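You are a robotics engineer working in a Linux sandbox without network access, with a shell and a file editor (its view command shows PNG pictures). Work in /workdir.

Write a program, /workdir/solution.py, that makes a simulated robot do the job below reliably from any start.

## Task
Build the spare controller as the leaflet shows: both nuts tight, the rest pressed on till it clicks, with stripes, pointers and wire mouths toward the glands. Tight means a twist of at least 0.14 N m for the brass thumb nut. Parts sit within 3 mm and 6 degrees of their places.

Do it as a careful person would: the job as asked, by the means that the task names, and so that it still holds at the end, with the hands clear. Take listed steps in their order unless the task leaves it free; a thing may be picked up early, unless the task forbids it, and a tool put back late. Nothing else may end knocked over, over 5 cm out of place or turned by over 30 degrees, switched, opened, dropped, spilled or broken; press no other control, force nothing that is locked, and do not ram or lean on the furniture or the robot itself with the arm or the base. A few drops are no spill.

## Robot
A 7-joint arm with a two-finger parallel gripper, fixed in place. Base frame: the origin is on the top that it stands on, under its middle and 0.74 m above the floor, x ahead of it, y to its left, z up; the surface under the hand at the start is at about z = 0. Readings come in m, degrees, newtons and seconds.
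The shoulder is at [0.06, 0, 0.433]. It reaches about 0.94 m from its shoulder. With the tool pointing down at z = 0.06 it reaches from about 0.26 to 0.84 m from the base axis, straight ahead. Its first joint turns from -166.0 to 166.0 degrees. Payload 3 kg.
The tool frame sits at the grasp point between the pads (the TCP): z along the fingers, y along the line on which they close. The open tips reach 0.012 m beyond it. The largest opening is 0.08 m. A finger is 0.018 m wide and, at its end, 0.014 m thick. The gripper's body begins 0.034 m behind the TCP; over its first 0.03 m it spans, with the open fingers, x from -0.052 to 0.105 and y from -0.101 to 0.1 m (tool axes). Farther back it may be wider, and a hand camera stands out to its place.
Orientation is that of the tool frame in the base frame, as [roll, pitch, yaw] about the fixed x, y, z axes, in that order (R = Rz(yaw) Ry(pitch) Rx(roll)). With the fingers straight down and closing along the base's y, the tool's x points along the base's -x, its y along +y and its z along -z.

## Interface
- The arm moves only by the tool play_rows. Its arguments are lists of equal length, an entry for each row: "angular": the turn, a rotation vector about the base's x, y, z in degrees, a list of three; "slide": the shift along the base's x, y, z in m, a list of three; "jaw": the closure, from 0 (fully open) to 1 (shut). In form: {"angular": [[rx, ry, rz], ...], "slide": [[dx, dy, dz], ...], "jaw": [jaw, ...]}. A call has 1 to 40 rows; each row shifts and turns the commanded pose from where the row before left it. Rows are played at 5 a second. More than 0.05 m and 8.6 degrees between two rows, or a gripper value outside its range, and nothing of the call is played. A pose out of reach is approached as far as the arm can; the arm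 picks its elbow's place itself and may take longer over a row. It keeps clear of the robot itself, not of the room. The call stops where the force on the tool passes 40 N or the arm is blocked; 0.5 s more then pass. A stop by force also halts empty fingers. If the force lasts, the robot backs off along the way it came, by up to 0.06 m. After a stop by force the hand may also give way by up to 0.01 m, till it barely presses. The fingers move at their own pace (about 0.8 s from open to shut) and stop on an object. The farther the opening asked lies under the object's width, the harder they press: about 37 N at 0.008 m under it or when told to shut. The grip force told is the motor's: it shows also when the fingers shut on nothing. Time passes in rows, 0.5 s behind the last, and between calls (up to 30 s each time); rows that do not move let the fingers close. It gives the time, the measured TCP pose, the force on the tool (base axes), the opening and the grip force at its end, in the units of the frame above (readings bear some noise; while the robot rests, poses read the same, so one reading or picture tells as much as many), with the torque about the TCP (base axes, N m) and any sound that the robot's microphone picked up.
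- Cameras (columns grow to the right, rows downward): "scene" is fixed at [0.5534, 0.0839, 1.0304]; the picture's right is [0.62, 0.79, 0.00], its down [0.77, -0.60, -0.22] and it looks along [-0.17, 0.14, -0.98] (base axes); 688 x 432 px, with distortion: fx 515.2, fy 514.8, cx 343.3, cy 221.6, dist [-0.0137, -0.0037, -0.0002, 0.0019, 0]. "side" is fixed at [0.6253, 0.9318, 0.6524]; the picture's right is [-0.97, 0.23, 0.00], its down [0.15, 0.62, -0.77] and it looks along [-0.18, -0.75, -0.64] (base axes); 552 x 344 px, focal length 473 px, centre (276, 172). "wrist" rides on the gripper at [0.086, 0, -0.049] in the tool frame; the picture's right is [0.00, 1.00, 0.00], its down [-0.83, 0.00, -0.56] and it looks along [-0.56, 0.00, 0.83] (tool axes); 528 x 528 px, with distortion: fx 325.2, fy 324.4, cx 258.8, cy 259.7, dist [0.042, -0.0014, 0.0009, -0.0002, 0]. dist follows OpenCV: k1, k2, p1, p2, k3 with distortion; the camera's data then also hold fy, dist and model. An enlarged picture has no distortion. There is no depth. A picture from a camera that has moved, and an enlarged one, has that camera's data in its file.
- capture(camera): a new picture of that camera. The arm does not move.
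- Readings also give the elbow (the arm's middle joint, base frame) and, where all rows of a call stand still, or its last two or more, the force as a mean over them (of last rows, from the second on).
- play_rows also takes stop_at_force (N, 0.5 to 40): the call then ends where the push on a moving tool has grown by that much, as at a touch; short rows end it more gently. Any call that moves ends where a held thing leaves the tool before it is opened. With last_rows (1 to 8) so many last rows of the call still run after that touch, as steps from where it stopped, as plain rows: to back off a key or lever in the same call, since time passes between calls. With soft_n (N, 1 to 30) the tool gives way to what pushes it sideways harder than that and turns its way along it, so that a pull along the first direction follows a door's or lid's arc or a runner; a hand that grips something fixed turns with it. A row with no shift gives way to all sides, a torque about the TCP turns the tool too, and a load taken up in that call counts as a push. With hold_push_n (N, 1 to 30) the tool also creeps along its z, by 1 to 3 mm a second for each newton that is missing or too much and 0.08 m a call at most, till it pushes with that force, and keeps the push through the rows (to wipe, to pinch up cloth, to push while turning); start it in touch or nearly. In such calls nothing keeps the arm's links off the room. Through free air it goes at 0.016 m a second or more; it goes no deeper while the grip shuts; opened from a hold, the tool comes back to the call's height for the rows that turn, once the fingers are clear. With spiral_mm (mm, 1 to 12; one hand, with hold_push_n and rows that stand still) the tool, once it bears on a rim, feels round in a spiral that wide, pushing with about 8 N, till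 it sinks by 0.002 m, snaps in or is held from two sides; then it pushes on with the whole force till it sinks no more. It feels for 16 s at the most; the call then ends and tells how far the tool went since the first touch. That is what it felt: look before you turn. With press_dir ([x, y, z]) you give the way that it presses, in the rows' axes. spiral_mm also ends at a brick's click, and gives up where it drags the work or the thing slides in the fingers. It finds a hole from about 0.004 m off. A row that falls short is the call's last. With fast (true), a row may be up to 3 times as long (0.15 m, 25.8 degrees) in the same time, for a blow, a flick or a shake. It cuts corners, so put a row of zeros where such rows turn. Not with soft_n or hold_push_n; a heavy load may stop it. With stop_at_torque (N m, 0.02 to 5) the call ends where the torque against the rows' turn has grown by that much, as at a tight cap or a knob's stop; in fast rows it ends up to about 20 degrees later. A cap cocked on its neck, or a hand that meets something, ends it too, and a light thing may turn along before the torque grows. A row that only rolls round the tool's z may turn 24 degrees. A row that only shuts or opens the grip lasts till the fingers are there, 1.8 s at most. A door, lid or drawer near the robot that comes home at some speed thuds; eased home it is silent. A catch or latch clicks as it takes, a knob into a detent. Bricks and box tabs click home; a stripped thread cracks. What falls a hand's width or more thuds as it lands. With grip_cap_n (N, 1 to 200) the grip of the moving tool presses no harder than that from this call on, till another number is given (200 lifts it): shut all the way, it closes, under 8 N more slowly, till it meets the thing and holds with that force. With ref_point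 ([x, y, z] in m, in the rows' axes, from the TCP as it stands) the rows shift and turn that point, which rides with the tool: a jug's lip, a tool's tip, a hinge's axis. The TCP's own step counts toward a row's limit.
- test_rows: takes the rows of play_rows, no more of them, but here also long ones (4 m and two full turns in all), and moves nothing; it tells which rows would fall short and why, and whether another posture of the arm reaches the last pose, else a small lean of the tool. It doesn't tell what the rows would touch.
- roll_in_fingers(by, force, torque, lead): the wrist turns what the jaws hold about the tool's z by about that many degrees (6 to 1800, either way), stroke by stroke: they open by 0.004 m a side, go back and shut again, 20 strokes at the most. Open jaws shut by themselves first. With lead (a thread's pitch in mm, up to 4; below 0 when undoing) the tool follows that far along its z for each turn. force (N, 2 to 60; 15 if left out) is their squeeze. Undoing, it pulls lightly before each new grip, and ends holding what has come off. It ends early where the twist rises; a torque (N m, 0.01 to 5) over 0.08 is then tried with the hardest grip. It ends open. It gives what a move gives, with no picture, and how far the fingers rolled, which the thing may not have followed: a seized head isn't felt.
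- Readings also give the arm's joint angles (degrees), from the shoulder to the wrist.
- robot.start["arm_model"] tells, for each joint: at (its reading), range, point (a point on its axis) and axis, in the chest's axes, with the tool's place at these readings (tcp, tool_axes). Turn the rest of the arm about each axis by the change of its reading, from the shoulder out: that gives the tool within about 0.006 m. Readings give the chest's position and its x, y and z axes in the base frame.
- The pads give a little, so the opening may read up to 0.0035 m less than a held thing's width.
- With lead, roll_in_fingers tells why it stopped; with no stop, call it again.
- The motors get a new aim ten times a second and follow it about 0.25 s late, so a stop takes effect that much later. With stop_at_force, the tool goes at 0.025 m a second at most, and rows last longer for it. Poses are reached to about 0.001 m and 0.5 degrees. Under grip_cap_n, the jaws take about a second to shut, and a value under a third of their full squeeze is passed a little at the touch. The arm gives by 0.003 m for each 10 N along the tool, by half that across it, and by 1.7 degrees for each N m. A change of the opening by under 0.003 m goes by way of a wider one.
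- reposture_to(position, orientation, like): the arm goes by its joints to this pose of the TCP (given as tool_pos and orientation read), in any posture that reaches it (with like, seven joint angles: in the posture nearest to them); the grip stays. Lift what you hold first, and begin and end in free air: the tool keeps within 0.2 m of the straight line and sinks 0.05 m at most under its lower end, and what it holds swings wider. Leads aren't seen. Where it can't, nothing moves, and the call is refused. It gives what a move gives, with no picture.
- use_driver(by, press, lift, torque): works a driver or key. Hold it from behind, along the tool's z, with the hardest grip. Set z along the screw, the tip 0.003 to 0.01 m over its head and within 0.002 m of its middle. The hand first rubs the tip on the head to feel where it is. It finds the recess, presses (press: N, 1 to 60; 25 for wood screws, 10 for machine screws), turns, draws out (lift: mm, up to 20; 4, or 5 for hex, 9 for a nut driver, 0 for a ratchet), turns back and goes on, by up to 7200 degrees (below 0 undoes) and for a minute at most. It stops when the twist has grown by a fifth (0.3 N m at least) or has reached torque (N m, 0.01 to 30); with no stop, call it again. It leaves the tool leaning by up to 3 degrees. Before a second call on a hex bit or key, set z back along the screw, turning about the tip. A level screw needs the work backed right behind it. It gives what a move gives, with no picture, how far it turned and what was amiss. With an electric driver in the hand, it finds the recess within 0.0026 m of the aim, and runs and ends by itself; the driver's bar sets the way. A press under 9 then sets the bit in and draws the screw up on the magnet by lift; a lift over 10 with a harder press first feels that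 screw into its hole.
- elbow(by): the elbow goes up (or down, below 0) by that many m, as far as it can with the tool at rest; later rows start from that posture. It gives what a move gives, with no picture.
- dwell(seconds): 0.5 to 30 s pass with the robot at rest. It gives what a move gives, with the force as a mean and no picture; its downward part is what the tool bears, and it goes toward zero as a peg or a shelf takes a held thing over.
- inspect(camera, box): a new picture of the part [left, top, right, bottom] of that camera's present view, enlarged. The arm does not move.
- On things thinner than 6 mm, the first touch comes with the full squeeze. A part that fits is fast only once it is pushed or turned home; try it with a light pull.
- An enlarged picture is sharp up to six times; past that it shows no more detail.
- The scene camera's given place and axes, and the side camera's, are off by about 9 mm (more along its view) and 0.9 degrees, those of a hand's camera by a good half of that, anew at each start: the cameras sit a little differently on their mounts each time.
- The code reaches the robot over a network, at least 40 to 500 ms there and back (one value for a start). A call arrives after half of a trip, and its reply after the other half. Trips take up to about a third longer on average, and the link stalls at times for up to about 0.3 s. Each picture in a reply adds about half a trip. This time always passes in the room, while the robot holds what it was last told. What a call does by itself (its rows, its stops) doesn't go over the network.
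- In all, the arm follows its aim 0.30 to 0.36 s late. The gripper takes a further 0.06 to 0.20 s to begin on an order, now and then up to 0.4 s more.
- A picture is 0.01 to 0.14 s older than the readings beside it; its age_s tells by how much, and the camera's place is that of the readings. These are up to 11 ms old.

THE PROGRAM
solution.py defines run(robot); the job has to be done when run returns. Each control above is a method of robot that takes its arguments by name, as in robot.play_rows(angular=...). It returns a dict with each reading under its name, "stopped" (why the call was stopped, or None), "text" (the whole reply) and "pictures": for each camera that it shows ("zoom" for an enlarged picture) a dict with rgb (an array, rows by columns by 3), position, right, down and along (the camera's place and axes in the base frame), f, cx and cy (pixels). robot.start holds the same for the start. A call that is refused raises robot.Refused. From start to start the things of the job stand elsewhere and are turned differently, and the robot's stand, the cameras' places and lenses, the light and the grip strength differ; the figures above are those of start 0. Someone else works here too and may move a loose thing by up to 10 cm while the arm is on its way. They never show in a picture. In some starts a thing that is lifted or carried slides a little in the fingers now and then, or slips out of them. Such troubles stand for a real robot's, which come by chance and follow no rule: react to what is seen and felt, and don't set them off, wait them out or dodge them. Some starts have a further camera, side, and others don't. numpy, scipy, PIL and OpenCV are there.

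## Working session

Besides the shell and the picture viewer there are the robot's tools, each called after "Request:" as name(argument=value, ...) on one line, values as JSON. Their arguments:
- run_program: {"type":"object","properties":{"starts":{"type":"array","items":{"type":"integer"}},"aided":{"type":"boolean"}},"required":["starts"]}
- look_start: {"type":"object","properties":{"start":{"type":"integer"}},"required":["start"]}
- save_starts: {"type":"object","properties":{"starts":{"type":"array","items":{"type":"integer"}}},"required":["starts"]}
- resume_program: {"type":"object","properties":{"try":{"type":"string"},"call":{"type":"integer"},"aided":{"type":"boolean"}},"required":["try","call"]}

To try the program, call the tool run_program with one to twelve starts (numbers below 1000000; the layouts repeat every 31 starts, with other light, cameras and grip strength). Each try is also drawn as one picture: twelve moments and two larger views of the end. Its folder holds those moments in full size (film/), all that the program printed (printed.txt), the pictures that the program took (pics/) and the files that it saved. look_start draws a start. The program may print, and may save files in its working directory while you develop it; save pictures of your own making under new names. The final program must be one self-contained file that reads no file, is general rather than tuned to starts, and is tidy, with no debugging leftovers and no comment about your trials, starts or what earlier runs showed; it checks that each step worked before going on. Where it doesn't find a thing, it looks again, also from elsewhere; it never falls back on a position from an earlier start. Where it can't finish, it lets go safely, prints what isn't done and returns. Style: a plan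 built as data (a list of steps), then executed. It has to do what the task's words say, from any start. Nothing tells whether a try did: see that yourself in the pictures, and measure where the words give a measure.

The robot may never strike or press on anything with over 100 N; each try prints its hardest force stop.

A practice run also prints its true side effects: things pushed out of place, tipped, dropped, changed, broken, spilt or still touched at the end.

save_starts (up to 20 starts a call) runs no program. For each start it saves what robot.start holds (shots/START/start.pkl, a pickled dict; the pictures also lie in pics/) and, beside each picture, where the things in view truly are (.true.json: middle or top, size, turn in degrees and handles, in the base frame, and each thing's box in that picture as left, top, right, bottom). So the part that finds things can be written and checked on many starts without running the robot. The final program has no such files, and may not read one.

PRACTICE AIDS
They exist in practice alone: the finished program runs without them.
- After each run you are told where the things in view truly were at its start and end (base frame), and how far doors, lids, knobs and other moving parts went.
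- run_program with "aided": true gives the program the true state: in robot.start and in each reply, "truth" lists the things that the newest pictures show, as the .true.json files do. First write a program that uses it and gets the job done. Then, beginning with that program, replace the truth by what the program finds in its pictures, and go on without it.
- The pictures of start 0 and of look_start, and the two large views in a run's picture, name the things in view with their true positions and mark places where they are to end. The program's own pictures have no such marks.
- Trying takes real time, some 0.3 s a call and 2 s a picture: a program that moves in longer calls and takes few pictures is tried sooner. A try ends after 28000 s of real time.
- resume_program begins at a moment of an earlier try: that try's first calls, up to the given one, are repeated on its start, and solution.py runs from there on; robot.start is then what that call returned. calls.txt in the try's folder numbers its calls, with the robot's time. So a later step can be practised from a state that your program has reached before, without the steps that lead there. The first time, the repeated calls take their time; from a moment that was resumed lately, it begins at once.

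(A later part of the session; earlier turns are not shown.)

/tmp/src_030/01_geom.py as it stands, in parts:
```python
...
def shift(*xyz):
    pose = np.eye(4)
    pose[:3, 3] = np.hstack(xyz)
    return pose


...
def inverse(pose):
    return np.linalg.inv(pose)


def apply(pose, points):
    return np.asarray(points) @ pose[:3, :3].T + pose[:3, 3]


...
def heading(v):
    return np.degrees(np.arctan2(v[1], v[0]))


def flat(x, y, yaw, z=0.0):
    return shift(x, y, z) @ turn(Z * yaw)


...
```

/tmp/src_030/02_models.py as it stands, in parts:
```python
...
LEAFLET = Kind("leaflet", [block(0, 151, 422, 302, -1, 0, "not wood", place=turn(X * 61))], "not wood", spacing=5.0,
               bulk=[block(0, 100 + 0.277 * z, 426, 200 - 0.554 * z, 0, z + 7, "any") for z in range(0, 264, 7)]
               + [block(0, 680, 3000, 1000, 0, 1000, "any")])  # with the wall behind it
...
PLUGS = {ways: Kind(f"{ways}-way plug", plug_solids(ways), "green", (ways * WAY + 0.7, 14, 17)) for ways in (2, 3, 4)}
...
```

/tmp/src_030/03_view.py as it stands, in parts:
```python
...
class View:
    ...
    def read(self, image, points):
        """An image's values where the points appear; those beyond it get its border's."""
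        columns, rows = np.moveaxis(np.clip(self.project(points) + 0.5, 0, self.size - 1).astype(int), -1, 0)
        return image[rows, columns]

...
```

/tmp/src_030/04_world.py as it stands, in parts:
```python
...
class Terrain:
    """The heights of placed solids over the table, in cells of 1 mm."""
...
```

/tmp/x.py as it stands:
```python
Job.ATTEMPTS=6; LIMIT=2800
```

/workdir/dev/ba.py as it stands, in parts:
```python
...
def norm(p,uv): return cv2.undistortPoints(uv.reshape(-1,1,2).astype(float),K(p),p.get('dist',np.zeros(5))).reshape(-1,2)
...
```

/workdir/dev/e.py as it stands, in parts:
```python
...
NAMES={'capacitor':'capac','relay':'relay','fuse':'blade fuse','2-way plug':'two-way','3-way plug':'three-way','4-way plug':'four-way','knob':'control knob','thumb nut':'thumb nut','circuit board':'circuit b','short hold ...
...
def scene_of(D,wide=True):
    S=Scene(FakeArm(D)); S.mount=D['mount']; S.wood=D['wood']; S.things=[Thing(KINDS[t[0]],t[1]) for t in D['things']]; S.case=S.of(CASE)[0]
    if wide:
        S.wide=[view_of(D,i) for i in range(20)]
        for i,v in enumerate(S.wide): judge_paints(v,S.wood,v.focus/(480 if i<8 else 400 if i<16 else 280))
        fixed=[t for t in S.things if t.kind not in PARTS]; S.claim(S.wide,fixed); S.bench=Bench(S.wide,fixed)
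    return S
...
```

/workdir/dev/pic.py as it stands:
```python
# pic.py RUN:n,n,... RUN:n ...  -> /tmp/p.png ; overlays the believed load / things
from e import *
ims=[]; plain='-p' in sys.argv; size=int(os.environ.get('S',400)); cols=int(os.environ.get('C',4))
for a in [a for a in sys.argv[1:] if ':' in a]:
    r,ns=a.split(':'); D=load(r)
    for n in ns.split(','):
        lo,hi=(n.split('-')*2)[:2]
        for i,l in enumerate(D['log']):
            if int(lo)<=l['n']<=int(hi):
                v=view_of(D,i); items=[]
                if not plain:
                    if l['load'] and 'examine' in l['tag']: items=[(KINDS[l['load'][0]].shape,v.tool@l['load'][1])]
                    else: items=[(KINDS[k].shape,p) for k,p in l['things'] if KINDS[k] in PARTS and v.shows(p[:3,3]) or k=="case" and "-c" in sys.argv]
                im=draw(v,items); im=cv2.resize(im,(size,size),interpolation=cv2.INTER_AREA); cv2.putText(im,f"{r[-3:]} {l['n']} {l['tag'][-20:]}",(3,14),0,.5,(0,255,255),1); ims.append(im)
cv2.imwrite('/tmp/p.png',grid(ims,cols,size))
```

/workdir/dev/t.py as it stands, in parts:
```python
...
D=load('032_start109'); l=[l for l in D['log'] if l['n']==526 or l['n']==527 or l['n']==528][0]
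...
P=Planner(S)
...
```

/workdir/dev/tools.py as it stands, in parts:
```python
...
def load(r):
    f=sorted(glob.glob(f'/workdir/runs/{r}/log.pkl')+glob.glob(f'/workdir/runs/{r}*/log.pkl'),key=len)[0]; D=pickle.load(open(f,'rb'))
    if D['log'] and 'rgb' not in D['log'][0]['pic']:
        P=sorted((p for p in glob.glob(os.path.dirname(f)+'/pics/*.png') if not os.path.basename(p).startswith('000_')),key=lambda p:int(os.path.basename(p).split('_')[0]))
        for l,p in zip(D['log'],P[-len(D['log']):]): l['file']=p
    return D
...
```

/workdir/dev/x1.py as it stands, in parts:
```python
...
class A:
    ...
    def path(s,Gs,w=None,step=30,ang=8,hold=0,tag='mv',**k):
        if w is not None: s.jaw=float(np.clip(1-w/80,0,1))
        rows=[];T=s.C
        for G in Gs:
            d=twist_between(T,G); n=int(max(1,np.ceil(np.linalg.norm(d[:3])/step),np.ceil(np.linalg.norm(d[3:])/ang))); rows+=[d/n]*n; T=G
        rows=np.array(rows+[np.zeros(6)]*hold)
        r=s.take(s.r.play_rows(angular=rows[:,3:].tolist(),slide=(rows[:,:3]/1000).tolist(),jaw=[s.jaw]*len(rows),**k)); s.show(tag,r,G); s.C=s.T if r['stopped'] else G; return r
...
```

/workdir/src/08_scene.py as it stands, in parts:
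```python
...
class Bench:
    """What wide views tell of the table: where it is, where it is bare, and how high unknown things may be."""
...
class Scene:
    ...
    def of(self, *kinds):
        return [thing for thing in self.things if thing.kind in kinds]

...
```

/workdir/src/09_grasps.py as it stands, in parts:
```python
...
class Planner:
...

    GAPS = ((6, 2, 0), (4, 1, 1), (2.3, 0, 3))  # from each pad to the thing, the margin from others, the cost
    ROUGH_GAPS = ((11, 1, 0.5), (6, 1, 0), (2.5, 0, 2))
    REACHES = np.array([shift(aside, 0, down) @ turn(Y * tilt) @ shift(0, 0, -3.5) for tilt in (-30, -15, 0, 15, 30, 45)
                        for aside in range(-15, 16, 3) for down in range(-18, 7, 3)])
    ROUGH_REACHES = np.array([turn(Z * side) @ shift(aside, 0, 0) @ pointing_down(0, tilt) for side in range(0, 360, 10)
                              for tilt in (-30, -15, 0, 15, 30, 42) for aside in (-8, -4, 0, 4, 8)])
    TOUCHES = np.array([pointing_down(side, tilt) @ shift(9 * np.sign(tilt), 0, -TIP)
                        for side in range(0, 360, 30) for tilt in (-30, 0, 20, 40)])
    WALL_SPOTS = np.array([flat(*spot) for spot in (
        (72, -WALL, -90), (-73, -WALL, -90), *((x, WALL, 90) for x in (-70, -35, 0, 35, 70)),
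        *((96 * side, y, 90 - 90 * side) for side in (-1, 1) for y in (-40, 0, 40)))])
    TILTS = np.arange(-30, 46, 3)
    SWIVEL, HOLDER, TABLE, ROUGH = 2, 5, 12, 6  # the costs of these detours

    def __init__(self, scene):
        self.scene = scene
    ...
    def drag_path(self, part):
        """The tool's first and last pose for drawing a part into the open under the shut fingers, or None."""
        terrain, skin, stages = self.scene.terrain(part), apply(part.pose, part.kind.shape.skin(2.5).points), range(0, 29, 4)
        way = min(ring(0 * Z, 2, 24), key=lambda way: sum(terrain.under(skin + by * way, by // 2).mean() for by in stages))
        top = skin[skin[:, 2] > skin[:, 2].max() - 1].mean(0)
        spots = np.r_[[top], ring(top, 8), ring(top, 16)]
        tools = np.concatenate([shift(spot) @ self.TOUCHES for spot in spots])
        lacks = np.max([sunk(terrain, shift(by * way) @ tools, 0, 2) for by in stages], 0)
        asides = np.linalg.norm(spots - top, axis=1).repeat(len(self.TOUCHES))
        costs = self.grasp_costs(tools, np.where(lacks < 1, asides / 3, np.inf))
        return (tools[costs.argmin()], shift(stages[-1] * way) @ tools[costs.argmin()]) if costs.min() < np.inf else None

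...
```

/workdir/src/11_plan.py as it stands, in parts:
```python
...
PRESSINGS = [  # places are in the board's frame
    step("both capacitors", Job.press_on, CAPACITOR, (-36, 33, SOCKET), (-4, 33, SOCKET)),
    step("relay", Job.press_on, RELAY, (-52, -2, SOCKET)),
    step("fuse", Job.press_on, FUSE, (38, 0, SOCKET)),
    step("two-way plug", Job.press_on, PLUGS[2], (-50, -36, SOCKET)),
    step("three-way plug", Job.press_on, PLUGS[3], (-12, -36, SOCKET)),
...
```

```bash
cd /workdir/dev; sed -i 's/for tilt in (-30, 0, 20, 40)\])/for tilt in (-30, -15, 0, 15, 25, 35, 45)])/' ../src/09_grasps.py; time OMP_NUM_THREADS=1 python3 t.py | sed -n 3,7p; cat > fin.py <<'EOF'
# fin.py RUN... : the last truth of each part against its place, and the nut strokes
from e import *
for r in sorted(glob.glob(f'/workdir/runs/{sys.argv[1]}*')):
    r=os.path.basename(r); D=load(r); last=D['log'][-12:]; T=[t for l in last for t in l['truth'] if 'centre' in t]
    B=[t for t in T if 'circuit' in t['name']]
    if not B: continue
    b=B[-1]; P=flat(*np.array(b['centre'][:2])*1000,b['yaw'],16); out=[]; worst=np.zeros(4)
    for st in PRESSINGS:
        k=st.arguments[0]
        for pl in st.arguments[1:]:
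            c=apply(P@shift(pl),k.shape.middle); C=[t for t in T if NAMES[k.name] in t['name'] and np.linalg.norm(np.array(t['centre'])*1000-c)<10]
            if not C: out.append(k.name+' MISSING'); continue
            t=C[-1]; d=np.array(t['centre'])*1000-c; dy=(t['yaw']-b['yaw']+k.alike/2)%k.alike-k.alike/2
            out.append(f"{k.name[:3]} {np.hypot(*d[:2]):.0f},{d[2]:.0f},t{t['tilt']:.0f},y{dy:.0f}")
    F=open(f'/workdir/runs/{r}/full.txt').read()
    print(r,' | '.join(out),'torque stops',len(re.findall('screw .*torque grew',F)))
EOF
python3 fin.py 03[012]
```

```text
0 21.21909053247353 None
1 23.203698031833696 None
2 23.20204928925757 (array([ 366.02, -268.93,   29.68]), np.float64(14.999999999999996), array([ 352.02, -244.69,   29.68]))
4 23.997233625796003 None
[-0.5   0.87  0.  ] [ 362.51 -275.86   15.47] [0.   0.   0.   0.   0.   2.15 2.15 2.15 2.15 2.15 2.15 2.15 2.87 2.87 2.87 2.87 2.87 2.87 3.88 3.88] [[   0.82    0.      0.57  366.83]
030_start100 cap 0,1,t0,y0 | cap 0,1,t0,y0 | rel 1,1,t2,y0 | fus 0,0,t0,y0 | 2-w 1,0,t1,y-1 | 3-w 0,0,t0,y-1 | 4-w 0,0,t0,y0 | kno 0,0,t0,y0 | kno 0,0,t0,y-3 torque stops 4
030_start101 cap 0,1,t0,y0 | cap 1,1,t0,y0 | rel 0,0,t0,y0 | fus 0,0,t1,y0 | 2-w 1,0,t0,y0 | 3-w 0,0,t0,y0 | 4-w 1,0,t0,y0 | kno 0,0,t0,y0 | kno 0,1,t0,y-1 torque stops 4
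030_start102 cap 0,1,t0,y0 | cap 1,1,t0,y0 | rel 0,0,t0,y0 | fus 1,0,t2,y0 | 2-w 0,1,t2,y1 | 3-w 0,0,t0,y0 | 4-w 0,0,t0,y0 | kno 0,0,t0,y-1 | kno 0,0,t0,y0 torque stops 4
030_start103 cap 0,2,t0,y0 | cap 1,2,t1,y0 | rel 0,0,t1,y0 | fus 0,0,t1,y0 | 2-w 0,0,t1,y0 | 3-w 0,0,t0,y0 | 4-w 0,0,t1,y0 | kno 0,0,t0,y0 | kno 1,0,t0,y0 torque stops 4
030_start104 cap 0,1,t1,y0 | cap 0,2,t0,y0 | rel 1,0,t0,y0 | fus 0,0,t0,y0 | 2-w 0,1,t1,y1 | 3-w 1,1,t2,y0 | 4-w 1,0,t1,y0 | kno 0,0,t0,y1 | kno 0,0,t0,y1 torque stops 4
030_start105 cap 1,1,t0,y0 | cap 1,1,t0,y0 | rel 1,0,t1,y0 | fus 0,0,t1,y0 | 2-w 1,0,t1,y0 | 3-w 1,0,t0,y0 | 4-w 1,0,t0,y1 | kno 1,0,t0,y2 | kno 1,0,t0,y-2 torque stops 4
030_start106 cap 0,2,t0,y0 | cap 1,1,t1,y0 | rel 1,1,t0,y0 | fus 1,1,t0,y0 | 2-w 0,0,t2,y0 | 3-way plug MISSING | 4-way plug MISSING | knob MISSING | knob MISSING torque stops 4
031_start107 cap 1,1,t3,y0 | cap 1,1,t0,y0 | rel 0,1,t0,y0 | fus 1,1,t1,y0 | 2-w 0,0,t1,y0 | 3-w 0,0,t0,y0 | 4-w 1,0,t0,y1 | kno 0,0,t0,y-1 | kno 1,0,t0,y1 torque stops 4
031_start108 cap 1,1,t0,y0 | cap 0,2,t0,y0 | rel 1,0,t0,y0 | fus 1,0,t0,y0 | 2-w 0,0,t0,y-1 | 3-w 1,0,t0,y0 | 4-w 0,0,t0,y0 | kno 1,0,t0,y-3 | kno 1,0,t0,y-1 torque stops 4
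031_start109 capacitor MISSING | capacitor MISSING | relay MISSING | fuse MISSING | 2-way plug MISSING | 3-way plug MISSING | 4-way plug MISSING | knob MISSING | knob MISSING torque stops 2
031_start110 cap 0,1,t1,y0 | cap 1,1,t1,y0 | rel 1,0,t0,y0 | fus 1,1,t1,y0 | 2-w 1,1,t1,y0 | 3-w 0,0,t0,y0 | 4-w 0,0,t0,y0 | kno 0,0,t0,y0 | kno 0,0,t0,y1 torque stops 4
031_start111 cap 1,1,t1,y0 | cap 1,1,t2,y0 | rel 0,0,t0,y0 | fus 1,1,t1,y0 | 2-w 1,1,t1,y0 | 3-w 0,0,t0,y0 | 4-w 1,0,t0,y0 | kno 0,0,t0,y0 | kno 0,0,t0,y-1 torque stops 3
031_start112 cap 2,1,t2,y0 | cap 1,1,t2,y0 | rel 1,0,t0,y0 | fus 1,0,t1,y0 | 2-w 1,1,t1,y-1 | 3-w 1,0,t2,y-1 | 4-w 1,0,t1,y0 | kno 1,0,t0,y-2 | kno 0,0,t0,y0 torque stops 4
031_start113 cap 1,1,t2,y0 | cap 1,1,t0,y0 | rel 1,0,t0,y0 | fus 1,1,t1,y0 | 2-w 1,0,t0,y0 | 3-w 0,0,t0,y0 | 4-w 1,0,t0,y0 | kno 0,0,t0,y1 | kno 1,0,t0,y0 torque stops 4
032_start109 cap 1,1,t1,y0 | cap 1,1,t0,y0 | rel 1,0,t0,y0 | fus 0,1,t0,y0 | 2-w 0,1,t0,y0 | 3-w 0,0,t0,y0 | 4-w 0,0,t1,y-1 | kno 0,0,t0,y1 | kno 0,0,t0,y0 torque stops 4
real	0m17.575s
user	0m17.133s
sys	0m0.362s
```

```bash
cd /workdir; sed -i 's/for side in range(0, 360, 30) for tilt in (-30, -15, 0, 15, 25, 35, 45)/for side in range(0, 360, 15) for tilt in (-30, -15, 0, 15, 25, 35, 45)/; s/, range(0, 29, 4)$/, range(0, 29, 7)/' src/09_grasps.py; (cd dev; OMP_NUM_THREADS=1 python3 t.py | sed -n 3,6p);  grep -h " screw .*stop_at_torque" runs/031_start111/full.txt | sed -e "s/{.*}//" -e 's/the commanded.*##//' | cut -c1-200; grep -h " screw .*torque grew" runs/03[01]*/full.txt | sed -e 's/.*T\[/T[/' | tr '\n' ' '
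```

```text
0 21.21909053247353 (array([ 364.02, -268.93,   29.68]), np.float64(14.999999999999996), array([ 350.02, -244.69,   29.68]))
1 23.203698031833696 (array([ 365.02, -268.93,   29.68]), np.float64(14.999999999999996), array([ 351.02, -244.69,   29.68]))
2 23.20204928925757 (array([ 366.02, -268.93,   29.68]), np.float64(14.999999999999996), array([ 352.02, -244.69,   29.68]))
4 23.997233625796003 None
171 426 screw 14  [582.1 271.   41.7] t0 F[0.0, 1.8, 3.1] w17.8  ## J[66, 59, -36, 107, 61, 36, 98] T[-0.02, 0.01, 0.03] g27.9
173 434 screw 14  [581.8 270.1  40.7] t0 F[-0.9, -1.5, 0.5] w17.8  ## J[65, 59, -36, 107, 61, 35, 98] T[-0.04, -0.02, 0.01] g26.1
175 442 screw 14  [581.6 269.8  40.8] t0 F[0.1, -0.6, -0.6] w17.9  ## J[66, 60, -36, 107, 61, 36, 98] T[-0.02, 0.06, 0.02] g27.6
177 450 screw 14  [582.  270.4  41.7] t0 F[0.8, 0.6, 0.2] w17.8  ## J[66, 59, -36, 107, 61, 36, 98] T[0.0, -0.02, 0.05] g27.0
179 458 screw 14  [582.  270.5  41.5] t0 F[1.0, -1.2, 0.2] w17.9  ## J[67, 60, -37, 107, 62, 36, 98] T[0.03, 0.03, -0.02] g27.2
181 466 screw 14  [582.1 270.7  41.4] t0 F[-1.0, 0.2, 0.0] w17.9  ## J[67, 60, -37, 107, 62, 37, 97] T[-0.04, -0.02, 0.03] g27.7
183 474 screw 14  [582.2 270.5  40.9] t0 F[2.6, 0.4, -0.7] w18.0  ## J[67, 60, -38, 107, 63, 37, 97] T[0.0, -0.02, 0.17] g26.6
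185 479 screw 14  [581.9 270.7  41.4] t0 F[0.5, 1.0, 0.2] w18.6 stopped in row 4: the torque grew by the amount asked;  J[20, 49, 6, 111, -13, 20, -141] T[-0.04, -0.01, -0.12] g28.1
216 547 screw 13  [438.1 321.4  40.8] t0 F[-3.2, -0.2, 0.2] w18.2  ## J[86, 53, -37, 123, 73, 30, 75] T[0.05, 0.01, 0.02] g27.5
218 555 screw 13  [438.2 321.4  41.1] t0 F[-3.1, -2.8, -0.3] w17.9  ## J[86, 53, -37, 123, 73, 30, 76] T[-0.03, 0.02, -0.03] g28.0
220 562 screw 13  [438.3 321.4  41.3] t0 F[-0.6, 0.1, 0.4] w17.8  ## J[87, 54, -37, 123, 74, 31, 75] T[-0.04, -0.01, 0.02] g27.4
222 570 screw 13  [438.1 321.4  40.5] t0 F[-3.1, -0.8, 0.9] w18.1  ## J[87, 54, -37, 123, 74, 31, 75] T[0.02, 0.01, 0.0] g27.6
224 577 screw 13  [438.2 320.9  40.4] t0 F[-3.7, -1.5, -1.2] w17.9  ## J[87, 54, -38, 123, 74, 31, 75] T[0.04, -0.01, 0.02] g27.4
226 585 screw 13  [438.  321.4  40.7] t0 F[-2.0, -0.4, -0.5] w18.1  ## J[88, 54, -38, 123, 75, 32, 75] T[-0.04, 0.02, 0.0] g27.9
228 592 screw 13  [438.1 321.5  41.1] t0 F[-2.5, 1.7, -0.7] w17.9  ## J[88, 55, -39, 123, 75, 32, 75] T[-0.01, 0.04, -0.03] g27.5
230 599 screw 13  [438.6 321.1  41.5] t0 F[0.7, 1.2, -0.5] w17.9 stopped in row 10: the torque grew by the amount asked;  J[78, 49, -30, 124, 66, 24, -17] T[-0.04, -0.03, -0.11] g27.4
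232 604 screw 13  [436.8 320.7  41.5] t0 F[0.3, 0.5, 1.2] w18.3 stopped in row 4: the torque grew by the amount asked;  J[50, 42, -5, 130, 22, 9, -161] T[-0.01, -0.02, 0.05] g27.3
T[-0.02, -0.04, -0.05] g27.6 T[-0.08, -0.02, 0.07] g26.1 T[-0.03, 0.0, -0.04] g27.5 T[0.0, 0.02, -0.08] g26.1 T[0.0, -0.01, -0.03] g23.6 T[-0.03, -0.02, 0.03] g23.7 T[-0.03, 0.01, 0.07] g23.7 T[-0.02, -0.05, 0.03] g24.0 T[-0.01, 0.0, -0.05] g22.7 T[-0.07, -0.03, -0.06] g23.5 T[-0.06, -0.02, 0.05] g23.0 T[-0.09, -0.02, -0.02] g23.5 T[-0.03, -0.03, -0.16] g33.4 T[-0.01, -0.02, -0.01] g32.7 T[-0.01, 0.0, -0.19] g33.1 T[-0.05, 0.01, -0.15] g33.3 T[0.0, -0.04, -0.15] g26.9 T[-0.01, -0.03, -0.12] g26.9 T[0.01, 0.04, -0.1] g27.1 T[-0.07, -0.04, -0.03] g26.4 T[-0.03, -0.05, 0.06] g22.4 T[0.05, -0.02, 0.01] g22.9 T[-0.02, -0.02, 0.01] g22.4 T[0.0, 0.0, -0.03] g22.9 T[-0.04, -0.03, -0.11] g31.3 T[-0.01, -0.02, 0.15] g30.8 T[-0.01, 0.0, 0.08] g30.8 T[0.12, 0.0, 0.02] g30.7 T[-0.04, 0.02, 0.14] g23.2 T[-0.02, -0.02, 0.02] g23.9 T[-0.01, 0.01, -0.03] g23.7 T[0.08, 0.02, -0.02] g23.8 T[-0.04, 0.04, -0.16] g23.5 T[-0.02, -0.02, -0.12] g23.8 T[-0.01, 0.01, -0.17] g23.5 T[-0.04, 0.0, -0.1] g23.6 T[-0.02, 0.0, -0.24] g32.9 T[0.0, 0.01, -0.05] g32.7 T[0.02, 0.04, -0.08] g27.6 T[-0.01, -0.01, -0.14] g28.4 T[-0.07, -0.05, -0.13] g29.9 T[0.01, 0.01, 0.03] g28.5 T[-0.04, -0.01, -0.12] g28.1 T[-0.04, -0.03, -0.11] g27.4 T[-0.01, -0.02, 0.05] g27.3 T[-0.02, 0.0, -0.15] g23.5 T[0.0, 0.0, -0.11] g24.9 T[-0.07, 0.04, -0.06] g25.0 T[-0.01, -0.03, -0.06] g25.4 T[-0.02, 0.0, -0.19] g32.9 T[-0.04, -0.03, -0.21] g33.1 T[-0.04, -0.02, -0.2] g32.3 T[-0.02, -0.02, -0.07] g32.6 
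```

```bash
cd /workdir; ./mk dev/hook.py /tmp/x.py; rm -rf /tmp/src_033; cp -r src /tmp/src_033; cd dev; OMP_NUM_THREADS=1 python3 fake.py 0 | grep -v HIT; df -h /workdir | tail -1
```

```text
== layout 0
   | 3-way r591 c0 t0 l0 TABLE | relay r558 c0 t0 l90 TABLE | circu r665 c0 t0 l0 | thumb r760 c1 t0 l0 | thumb r529 c1 t0 l0 | capac r404 c3 t3 l90 sw | capac r366 c9 t6 l90 sw HOLDER | capac r465 c0 t0 l0 | relay r515 c2 t0 l90 sw | fuse r351 c7 t0 l89 sw | 2-way r259 c5 t45 l45 sw | 3-way r457 c0 t0 l0 | 4-way r464 c1 t0 l0 | knob r674 c0 t0 l0 | knob r538 c0 t0 l0
   done sim 911 calls 354 cpu 70 305 MB
/dev/vda        252G  5.4G   76G   7% /
```

Request:
run_program(starts=[114,115,116,117,118,119,120], aided=true)

```text
start 114: the program ran to its end; ended at 1234 s after 508 calls; force stops 0; side effects: none; picture: runs/033_start114/film.png
truly, at the start (base frame, m): circuit board middle [0.742, 0.459, 0.013], turned -107.0 degrees; capacitor middle [0.376, 0.065, 0.011], turned -121.0 degrees; capacitor middle [0.624, 0.17, 0.019], turned 155.0 degrees; relay middle [0.671, 0.105, 0.009], turned 60.0 degrees; blade fuse middle [0.447, 0.014, 0.006], turned -136.0 degrees; two-way terminal plug middle [0.575, -0.11, 0.012], turned -76.0 degrees; three-way terminal plug middle [0.379, 0.119, 0.012], turned -118.0 degrees; four-way terminal plug middle [0.457, 0.28, 0.012], turned 22.0 degrees; control knob middle [0.456, 0.405, 0.009], turned 83.0 degrees; control knob middle [0.577, 0.354, 0.009], turned 149.0 degrees; brass thumb nut middle [0.414, 0.16, 0.01], turned -161.0 degrees; brass thumb nut middle [0.367, 0.178, 0.01], turned 122.0 degrees; pump casing middle [0.308, -0.216, 0.065], turned -135.0 degrees; short parts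 holder middle [0.495, 0.0, 0.007], turned -135.0 degrees; long parts holder middle [0.427, 0.042, 0.007], turned -137.0 degrees; impeller middle [0.244, -0.131, 0.009], turned -103.0 degrees
truly, at the end (base frame, m): circuit board middle [0.62, 0.216, 0.029], turned -135.0 degrees; capacitor middle [0.668, 0.217, 0.04], turned -135.0 degrees; capacitor middle [0.645, 0.195, 0.041], turned -135.0 degrees; relay middle [0.655, 0.254, 0.035], turned -135.0 degrees; blade fuse middle [0.593, 0.189, 0.034], turned 45.0 degrees; two-way terminal plug middle [0.575, -0.11, 0.012], turned -76.0 degrees; three-way terminal plug middle [0.379, 0.119, 0.012], turned -118.0 degrees; four-way terminal plug middle [0.457, 0.28, 0.012], turned 22.0 degrees; control knob middle [0.456, 0.405, 0.009], turned 83.0 degrees; control knob middle [0.577, 0.354, 0.009], turned 149.0 degrees; brass thumb nut middle [0.695, 0.241, 0.027], turned -179.0 degrees; brass thumb nut middle [0.558, 0.175, 0.027], turned 111.0 degrees; pump casing middle [0.308, -0.216, 0.065], turned -135.0 degrees; short parts holder middle [0.495, 0.0, 0.007], turned -135.0 degrees; long parts holder middle [0.427, 0.042, 0.007], turned -137.0 degrees; impeller middle [0.244, -0.131, 0.009], turned -103.0 degrees
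[125 293] stock lacking [] 470 MB
[332 818] both capacitors: the capacitor isn't where it was expected
[475 1153] two-way plug: the 2-way plug leaves the fingers no room
[481 1164] two-way plug: the 2-way plug leaves the fingers no room
[487 1177] two-way plug: the 2-way plug leaves the fingers no room
[493 1190] two-way plug: the 2-way plug leaves the fingers no room
[500 1207] two-way plug: the 2-way plug leaves the fingers no room
[507 1225] two-way plug: the 2-way plug leaves the fingers no room
[508 1234] Not done: two-way plug; three-way plug; four-way plug; both knobs; last check
[508 1234] end 130 pictures 1593 s real 150 s cpu 470 MB

start 115: the program ran to its end; ended at 1986 s after 735 calls; force stops 0; side effects: none; picture: runs/033_start115/film.png
truly, at the start (base frame, m): circuit board middle [-0.007, 0.339, 0.013], turned -23.0 degrees; capacitor middle [0.388, 0.427, 0.011], turned -157.0 degrees; capacitor middle [0.253, 0.285, 0.029], turned -106.0 degrees; relay middle [0.643, 0.193, 0.009], turned 79.0 degrees; blade fuse middle [0.332, 0.347, 0.012], turned 174.0 degrees; two-way terminal plug middle [0.689, 0.189, 0.012], turned 18.0 degrees; three-way terminal plug middle [0.482, 0.351, 0.009], turned 7.0 degrees; four-way terminal plug middle [0.376, 0.18, 0.012], turned 99.0 degrees; control knob middle [0.298, 0.447, 0.009], turned -41.0 degrees; control knob middle [0.178, 0.436, 0.009], turned 113.0 degrees; brass thumb nut middle [0.366, 0.128, 0.01], turned 153.0 degrees; brass thumb nut middle [0.348, 0.059, 0.01], turned 175.0 degrees; long parts holder middle [0.535, 0.322, 0.007], turned 3.0 degrees
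truly, at the end (base frame, m): circuit board middle [0.261, 0.335, 0.029], turned 0.0 degrees; capacitor middle [0.225, 0.368, 0.04], turned 0.0 degrees; capacitor middle [0.256, 0.368, 0.04], turned 0.0 degrees; relay middle [0.209, 0.333, 0.036], turned 0.0 degrees; blade fuse middle [0.299, 0.334, 0.033], turned 0.0 degrees; two-way terminal plug middle [0.21, 0.298, 0.032], turned -2.0 degrees; three-way terminal plug middle [0.249, 0.298, 0.031], turned 0.0 degrees; four-way terminal plug middle [0.293, 0.298, 0.031], turned -1.0 degrees; control knob middle [0.327, 0.368, 0.035], turned -1.0 degrees; control knob middle [0.295, 0.368, 0.035], turned 2.0 degrees; brass thumb nut middle [0.332, 0.321, 0.027], turned 121.0 degrees; brass thumb nut middle [0.188, 0.371, 0.027], turned 179.0 degrees; leaflet middle [0.21, 0.585, 0.133], turned 3.0 degrees; short parts holder middle [0.499, 0.401, 0.007], turned -5.0 degrees; long parts holder middle [0.535, 0.322, 0.007], turned 3.0 degrees
[114 319] stock lacking [] 468 MB
[471 1305] fuse: the fuse isn't where it was expected
[588 1616] REFUSED reposture_to it found no way there; nothing moved
[735 1986] The controller is built.
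[735 1986] end 173 pictures 2442 s real 183 s cpu 487 MB

start 116: the program ran to its end; ended at 1686 s after 601 calls; force stops 0; side effects: none; picture: runs/033_start116/film.png
truly, at the start (base frame, m): circuit board middle [0.097, 0.401, 0.013], turned -133.0 degrees; capacitor middle [0.588, 0.132, 0.011], turned -159.0 degrees; capacitor middle [0.599, 0.225, 0.011], turned -29.0 degrees; relay middle [0.567, 0.403, 0.016], turned -85.0 degrees; blade fuse middle [0.372, 0.112, 0.004], turned -120.0 degrees; two-way terminal plug middle [0.74, 0.252, 0.012], turned -81.0 degrees; three-way terminal plug middle [0.377, 0.231, 0.012], turned 103.0 degrees; four-way terminal plug middle [0.635, 0.113, 0.012], turned -169.0 degrees; control knob middle [0.332, 0.3, 0.009], turned 138.0 degrees; control knob middle [0.402, 0.412, 0.009], turned 75.0 degrees; brass thumb nut middle [0.653, 0.162, 0.01], turned -101.0 degrees; brass thumb nut middle [0.663, 0.248, 0.01], turned 37.0 degrees; leaflet middle [0.488, 0.549, 0.133], turned -2.0 degrees; short parts holder middle [0.7, 0.4, 0.007], turned 0.0 degrees; long parts holder middle [0.72, 0.315, 0.007], turned 0.0 degrees
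truly, at the end (base frame, m): circuit board middle [0.459, 0.334, 0.029], turned 0.0 degrees; capacitor middle [0.456, 0.367, 0.04], turned 0.0 degrees; capacitor middle [0.423, 0.367, 0.04], turned 0.0 degrees; relay middle [0.407, 0.332, 0.035], turned 0.0 degrees; blade fuse middle [0.498, 0.334, 0.033], turned 0.0 degrees; two-way terminal plug middle [0.41, 0.298, 0.031], turned 0.0 degrees; three-way terminal plug middle [0.447, 0.298, 0.031], turned 0.0 degrees; four-way terminal plug middle [0.492, 0.298, 0.031], turned 0.0 degrees; control knob middle [0.525, 0.368, 0.035], turned 0.0 degrees; control knob middle [0.493, 0.368, 0.035], turned 0.0 degrees; brass thumb nut middle [0.388, 0.371, 0.027], turned -79.0 degrees; brass thumb nut middle [0.532, 0.321, 0.027], turned 55.0 degrees; leaflet middle [0.488, 0.549, 0.133], turned -2.0 degrees
[111 309] stock lacking [] 469 MB
[162 454] both nuts tight: the thumb nut has slipped out of the fingers
[343 973] both capacitors: the capacitor has slipped out of the fingers
[408 1156] relay: the relay has slipped out of the fingers
[601 1685] The controller is built.
[601 1685] end 148 pictures 2107 s real 156 s cpu 469 MB

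start 117: the program ran to its end; ended at 1485 s after 636 calls; force stops 0; side effects: none; picture: runs/033_start117/film.png
truly, at the start (base frame, m): circuit board middle [0.712, 0.358, 0.013], turned 176.0 degrees; capacitor middle [0.552, -0.029, 0.011], turned -83.0 degrees; capacitor middle [0.388, 0.221, 0.011], turned -125.0 degrees; relay middle [0.636, 0.076, 0.009], turned -167.0 degrees; blade fuse middle [0.325, 0.168, 0.004], turned -49.0 degrees; two-way terminal plug middle [0.322, 0.029, 0.012], turned 89.0 degrees; three-way terminal plug middle [0.551, 0.183, 0.02], turned 12.0 degrees; four-way terminal plug middle [0.322, -0.142, 0.012], turned 61.0 degrees; control knob middle [0.727, 0.155, 0.009], turned -75.0 degrees; control knob middle [0.561, 0.312, 0.009], turned -94.0 degrees; brass thumb nut middle [0.49, 0.365, 0.01], turned -86.0 degrees; brass thumb nut middle [0.45, 0.304, 0.01], turned -122.0 degrees
truly, at the end (base frame, m): circuit board middle [0.548, 0.145, 0.029], turned -135.0 degrees; capacitor middle [0.596, 0.147, 0.041], turned -135.0 degrees; capacitor middle [0.574, 0.125, 0.041], turned -135.0 degrees; relay middle [0.583, 0.184, 0.035], turned -135.0 degrees; blade fuse middle [0.521, 0.119, 0.034], turned -135.0 degrees; two-way terminal plug middle [0.557, 0.207, 0.031], turned -136.0 degrees; three-way terminal plug middle [0.531, 0.179, 0.031], turned -135.0 degrees; four-way terminal plug middle [0.5, 0.148, 0.031], turned -135.0 degrees; control knob middle [0.548, 0.097, 0.035], turned -135.0 degrees; control knob middle [0.525, 0.075, 0.035], turned -134.0 degrees; brass thumb nut middle [0.624, 0.17, 0.027], turned -166.0 degrees; brass thumb nut middle [0.487, 0.104, 0.027],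 turned -123.0 degrees; long parts holder middle [0.35, -0.025, 0.007], turned -135.0 degrees; short parts holder middle [0.424, -0.071, 0.007], turned -135.0 degrees; leaflet middle [0.718, -0.046, 0.133], turned -137.0 degrees
[115 273] stock lacking [] 469 MB
[173 403] both nuts tight: the thumb nut isn't where it was expected
[401 957] relay: the relay has slipped out of the fingers
[636 1485] The controller is built.
[636 1485] end 156 pictures 1876 s real 164 s cpu 469 MB

start 118: the program ran to its end; ended at 1804 s after 743 calls; force stops 0; side effects: none; picture: runs/033_start118/film.png
truly, at the start (base frame, m): circuit board middle [0.732, 0.386, 0.013], turned 138.0 degrees; capacitor middle [0.631, 0.176, 0.011], turned -80.0 degrees; capacitor middle [0.217, -0.019, 0.011], turned 4.0 degrees; relay middle [0.545, 0.053, 0.009], turned -48.0 degrees; blade fuse middle [0.457, 0.326, 0.004], turned -178.0 degrees; two-way terminal plug middle [0.393, 0.225, 0.012], turned -97.0 degrees; three-way terminal plug middle [0.378, 0.332, 0.012], turned 49.0 degrees; four-way terminal plug middle [0.571, 0.098, 0.012], turned -129.0 degrees; control knob middle [0.559, 0.466, 0.009], turned -124.0 degrees; control knob middle [0.438, 0.254, 0.009], turned -147.0 degrees; brass thumb nut middle [0.616, 0.118, 0.01], turned -165.0 degrees; brass thumb nut middle [0.604, 0.389, 0.01], turned -27.0 degrees; long parts holder middle [0.35, 0.046, 0.007], turned -135.0 degrees; short parts holder middle [0.424, 0.0, 0.007], turned -135.0 degrees
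truly, at the end (base frame, m): circuit board middle [0.549, 0.216, 0.029], turned -135.0 degrees; capacitor middle [0.597, 0.218, 0.04], turned -135.0 degrees; capacitor middle [0.574, 0.195, 0.04], turned -135.0 degrees; relay middle [0.584, 0.254, 0.035], turned -135.0 degrees; blade fuse middle [0.522, 0.189, 0.033], turned 45.0 degrees; two-way terminal plug middle [0.559, 0.277, 0.032], turned -135.0 degrees; three-way terminal plug middle [0.532, 0.25, 0.031], turned -135.0 degrees; four-way terminal plug middle [0.501, 0.219, 0.031], turned -135.0 degrees; control knob middle [0.526, 0.145, 0.035], turned -134.0 degrees; control knob middle [0.549, 0.168, 0.035], turned -136.0 degrees; brass thumb nut middle [0.487, 0.175, 0.027], turned -175.0 degrees; brass thumb nut middle [0.624, 0.241, 0.027], turned -35.0 degrees; long parts holder middle [0.35, 0.046, 0.007], turned -135.0 degrees; short parts holder middle [0.424, 0.0, 0.007], turned -135.0 degrees; leaflet middle [0.732, 0.036, 0.133], turned -137.0 degrees
[118 282] stock lacking [] 468 MB
[374 927] enter capacitor False [ 0.9 -0.2  6.8  0.  -0.1 -0.4]
[382 957] enter capacitor False [-0.7  1.4  6.8  0.2 -0.3  0.9]
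[576 1441] four-way plug: the 4-way plug wasn't caught by the fingers
[606 1502] four-way plug: the 4-way plug has slipped out of the fingers
[743 1804] The controller is built.
[743 1804] end 171 pictures 2273 s real 184 s cpu 468 MB

start 119: the program ran to its end; ended at 1558 s after 669 calls; force stops 0; side effects: none; picture: runs/033_start119/film.png
truly, at the start (base frame, m): circuit board middle [0.051, 0.384, 0.013], turned 83.0 degrees; capacitor middle [0.499, 0.38, 0.011], turned -150.0 degrees; capacitor middle [0.788, 0.236, 0.011], turned 155.0 degrees; relay middle [0.433, 0.033, 0.009], turned 177.0 degrees; blade fuse middle [0.236, 0.254, 0.006], turned 98.0 degrees; two-way terminal plug middle [0.68, 0.418, 0.012], turned -29.0 degrees; three-way terminal plug middle [0.331, 0.085, 0.012], turned -49.0 degrees; four-way terminal plug middle [0.516, 0.158, 0.016], turned 101.0 degrees; control knob middle [0.495, 0.329, 0.009], turned -90.0 degrees; control knob middle [0.443, 0.395, 0.009], turned -13.0 degrees; brass thumb nut middle [0.394, 0.387, 0.01], turned 54.0 degrees; brass thumb nut middle [0.175, 0.354, 0.01], turned -75.0 degrees; leaflet middle [0.414, 0.531, 0.133], turned 0.0 degrees; short parts holder middle [0.6, 0.35, 0.007], turned 0.0 degrees
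truly, at the end (base frame, m): circuit board middle [0.359, 0.285, 0.029], turned -1.0 degrees; capacitor middle [0.355, 0.318, 0.041], turned -1.0 degrees; capacitor middle [0.324, 0.318, 0.04], turned -1.0 degrees; relay middle [0.307, 0.283, 0.035], turned 179.0 degrees; blade fuse middle [0.397, 0.284, 0.034], turned -1.0 degrees; two-way terminal plug middle [0.309, 0.249, 0.031], turned 0.0 degrees; three-way terminal plug middle [0.347, 0.249, 0.031], turned -1.0 degrees; four-way terminal plug middle [0.391, 0.249, 0.031], turned 0.0 degrees; control knob middle [0.426, 0.318, 0.035], turned 0.0 degrees; control knob middle [0.394, 0.318, 0.035], turned -1.0 degrees; brass thumb nut middle [0.432, 0.271, 0.027], turned 44.0 degrees; brass thumb nut middle [0.288, 0.321, 0.027], turned -142.0 degrees; leaflet middle [0.414, 0.531, 0.133], turned 0.0 degrees
[164 363] stock lacking [] 472 MB
[669 1558] The controller is built.
[669 1558] end 169 pictures 2067 s real 173 s cpu 472 MB

start 120: the program ran to its end; ended at 1764 s after 653 calls; force stops 0; side effects: none; picture: runs/033_start120/film.png
truly, at the start (base frame, m): circuit board middle [0.244, 0.266, 0.013], turned -22.0 degrees; capacitor middle [0.749, -0.073, 0.011], turned -43.0 degrees; capacitor middle [0.397, -0.07, 0.011], turned 45.0 degrees; relay middle [0.451, 0.002, 0.024], turned -159.0 degrees; blade fuse middle [0.625, -0.2, 0.021], turned -172.0 degrees; two-way terminal plug middle [0.74, -0.185, 0.012], turned 133.0 degrees; three-way terminal plug middle [0.529, -0.29, 0.012], turned 83.0 degrees; four-way terminal plug middle [0.738, 0.068, 0.012], turned -29.0 degrees; control knob middle [0.255, 0.095, 0.009], turned -71.0 degrees; control knob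 middle [0.52, 0.109, 0.009], turned -58.0 degrees; brass thumb nut middle [0.227, -0.069, 0.01], turned -158.0 degrees; brass thumb nut middle [0.464, -0.13, 0.01], turned 98.0 degrees; leaflet middle [0.564, 0.267, 0.133], turned -46.0 degrees; short parts holder middle [0.636, -0.071, 0.007], turned -45.0 degrees; long parts holder middle [0.598, -0.182, 0.007], turned -45.0 degrees
truly, at the end (base frame, m): circuit board middle [0.422, 0.053, 0.029], turned -45.0 degrees; capacitor middle [0.42, 0.101, 0.041], turned -45.0 degrees; capacitor middle [0.442, 0.079, 0.04], turned -45.0 degrees; relay middle [0.383, 0.088, 0.035], turned 135.0 degrees; blade fuse middle [0.449, 0.026, 0.033], turned 135.0 degrees; two-way terminal plug middle [0.361, 0.063, 0.031], turned -45.0 degrees; three-way terminal plug middle [0.387, 0.036, 0.031], turned -45.0 degrees; four-way terminal plug middle [0.419, 0.004, 0.031], turned -45.0 degrees; control knob middle [0.47, 0.053, 0.035], turned -46.0 degrees; control knob middle [0.492, 0.03, 0.035], turned -45.0 degrees; brass thumb nut middle [0.395, 0.129, 0.027], turned 173.0 degrees; brass thumb nut middle [0.462, -0.008, 0.027], turned 63.0 degrees; leaflet middle [0.564, 0.267, 0.133], turned -46.0 degrees; short parts holder middle [0.637, -0.071, 0.007], turned -45.0 degrees; long parts holder middle [0.598, -0.182, 0.007], turned -45.0 degrees
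[113 317] stock lacking [] 468 MB
[653 1764] The controller is built.
[653 1764] end 156 pictures 2093 s real 163 s cpu 468 MB
```

```bash
cd /workdir; S=500 C=3 python3 dev/pic.py 033_start114:476-487; cd dev; cat > t.py <<'EOF'
from e import *
D=load('033_start114'); st=pickle.load(open('/workdir/runs/033_start114/states.pkl','rb')); st=st[max(st)]
D['things']=st['things']; S=scene_of(D,False); S.bench=Bench.__new__(Bench); S.bench.heights=cv2.resize(np.int16(st['heights']),Terrain.CELLS[::-1],interpolation=0)
L=S.of(LEAFLET)[0]; k=S.of(PLUGS[2])[0]; print(L.pose[:3,3],heading(L.pose[:3,0]),L.centre,(inverse(L.pose)@k.pose).round(2),[t for t in D['truth'] if 'leaf' in t['name']])
EOF
python3 t.py
```

```text
[719.94 109.43   0.  ] -140.15856470378728 [767.12  52.88 131.83] [[  0.43  -0.9   -0.   250.78]
 [  0.9    0.43   0.    76.72]
 [  0.    -0.     1.     7.97]
 [  0.     0.     0.     1.  ]] [{'name': 'leaflet', 'centre': [0.232, -0.529, 0.133], 'size': [0.42, 0.193, 0.265], 'yaw': -135.0, 'tilt': 0, 'foot_top_z': [0.0, 0.265]}, {'name': 'leaflet', 'centre': [0.778, 0.037, 0.133], 'size': [0.42, 0.193, 0.265], 'yaw': -140.0, 'tilt': 0, 'foot_top_z': [0.0, 0.265]}]
```

```bash
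cd /workdir; ls; ls dev; cat dev/t.py; wc -l src/*
```

```text
dev
mk
pics
res
runs
shots
solution.py
src
start0
tab.py
M0.npy
M0t.npy
a1.py
a2.py
a3.py
b1.py
b2.py
b3.py
b4.py
b5.py
ba.py
c1.py
c2.py
c3.py
d.py
e.py
ed.py
f1.py
fake.py
fin.py
g1.py
g2.py
h1.py
h2.py
h3.py
hook.py
k1.py
m1.py
m2.py
m3.py
m4.py
mont.py
mount0.npy
o1.py
p1.py
pic.py
pl.py
pl2.py
q1.py
q2.py
r1.py
r2.py
r3.py
r4.py
r5.py
r6.py
s1.py
s2.py
show
sq
st
st.py
t.py
t1.py
t2.py
tools.py
v1.py
v10.py
v11.py
v12.py
v2.py
v3.py
v4.py
v5.py
v6.py
v7.py
v8.py
v9.py
w1.py
w2.py
w3.py
w4.py
w5.py
w6.py
x0.py
x1.py
z.py
from e import *
D=load('033_start114'); st=pickle.load(open('/workdir/runs/033_start114/states.pkl','rb')); st=st[max(st)]
D['things']=st['things']; S=scene_of(D,False); S.bench=Bench.__new__(Bench); S.bench.heights=cv2.resize(np.int16(st['heights']),Terrain.CELLS[::-1],interpolation=0)
L=S.of(LEAFLET)[0]; k=S.of(PLUGS[2])[0]; print(L.pose[:3,3],heading(L.pose[:3,0]),L.centre,(inverse(L.pose)@k.pose).round(2),[t for t in D['truth'] if 'leaf' in t['name']])
   218 src/01_geom.py
   125 src/02_models.py
   178 src/03_view.py
    66 src/04_world.py
    72 src/05_kinematics.py
   157 src/06_arm.py
   355 src/07_colour.py
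   363 src/08_scene.py
   318 src/09_grasps.py
   260 src/10_skills.py
   151 src/11_plan.py
  2263 total
```

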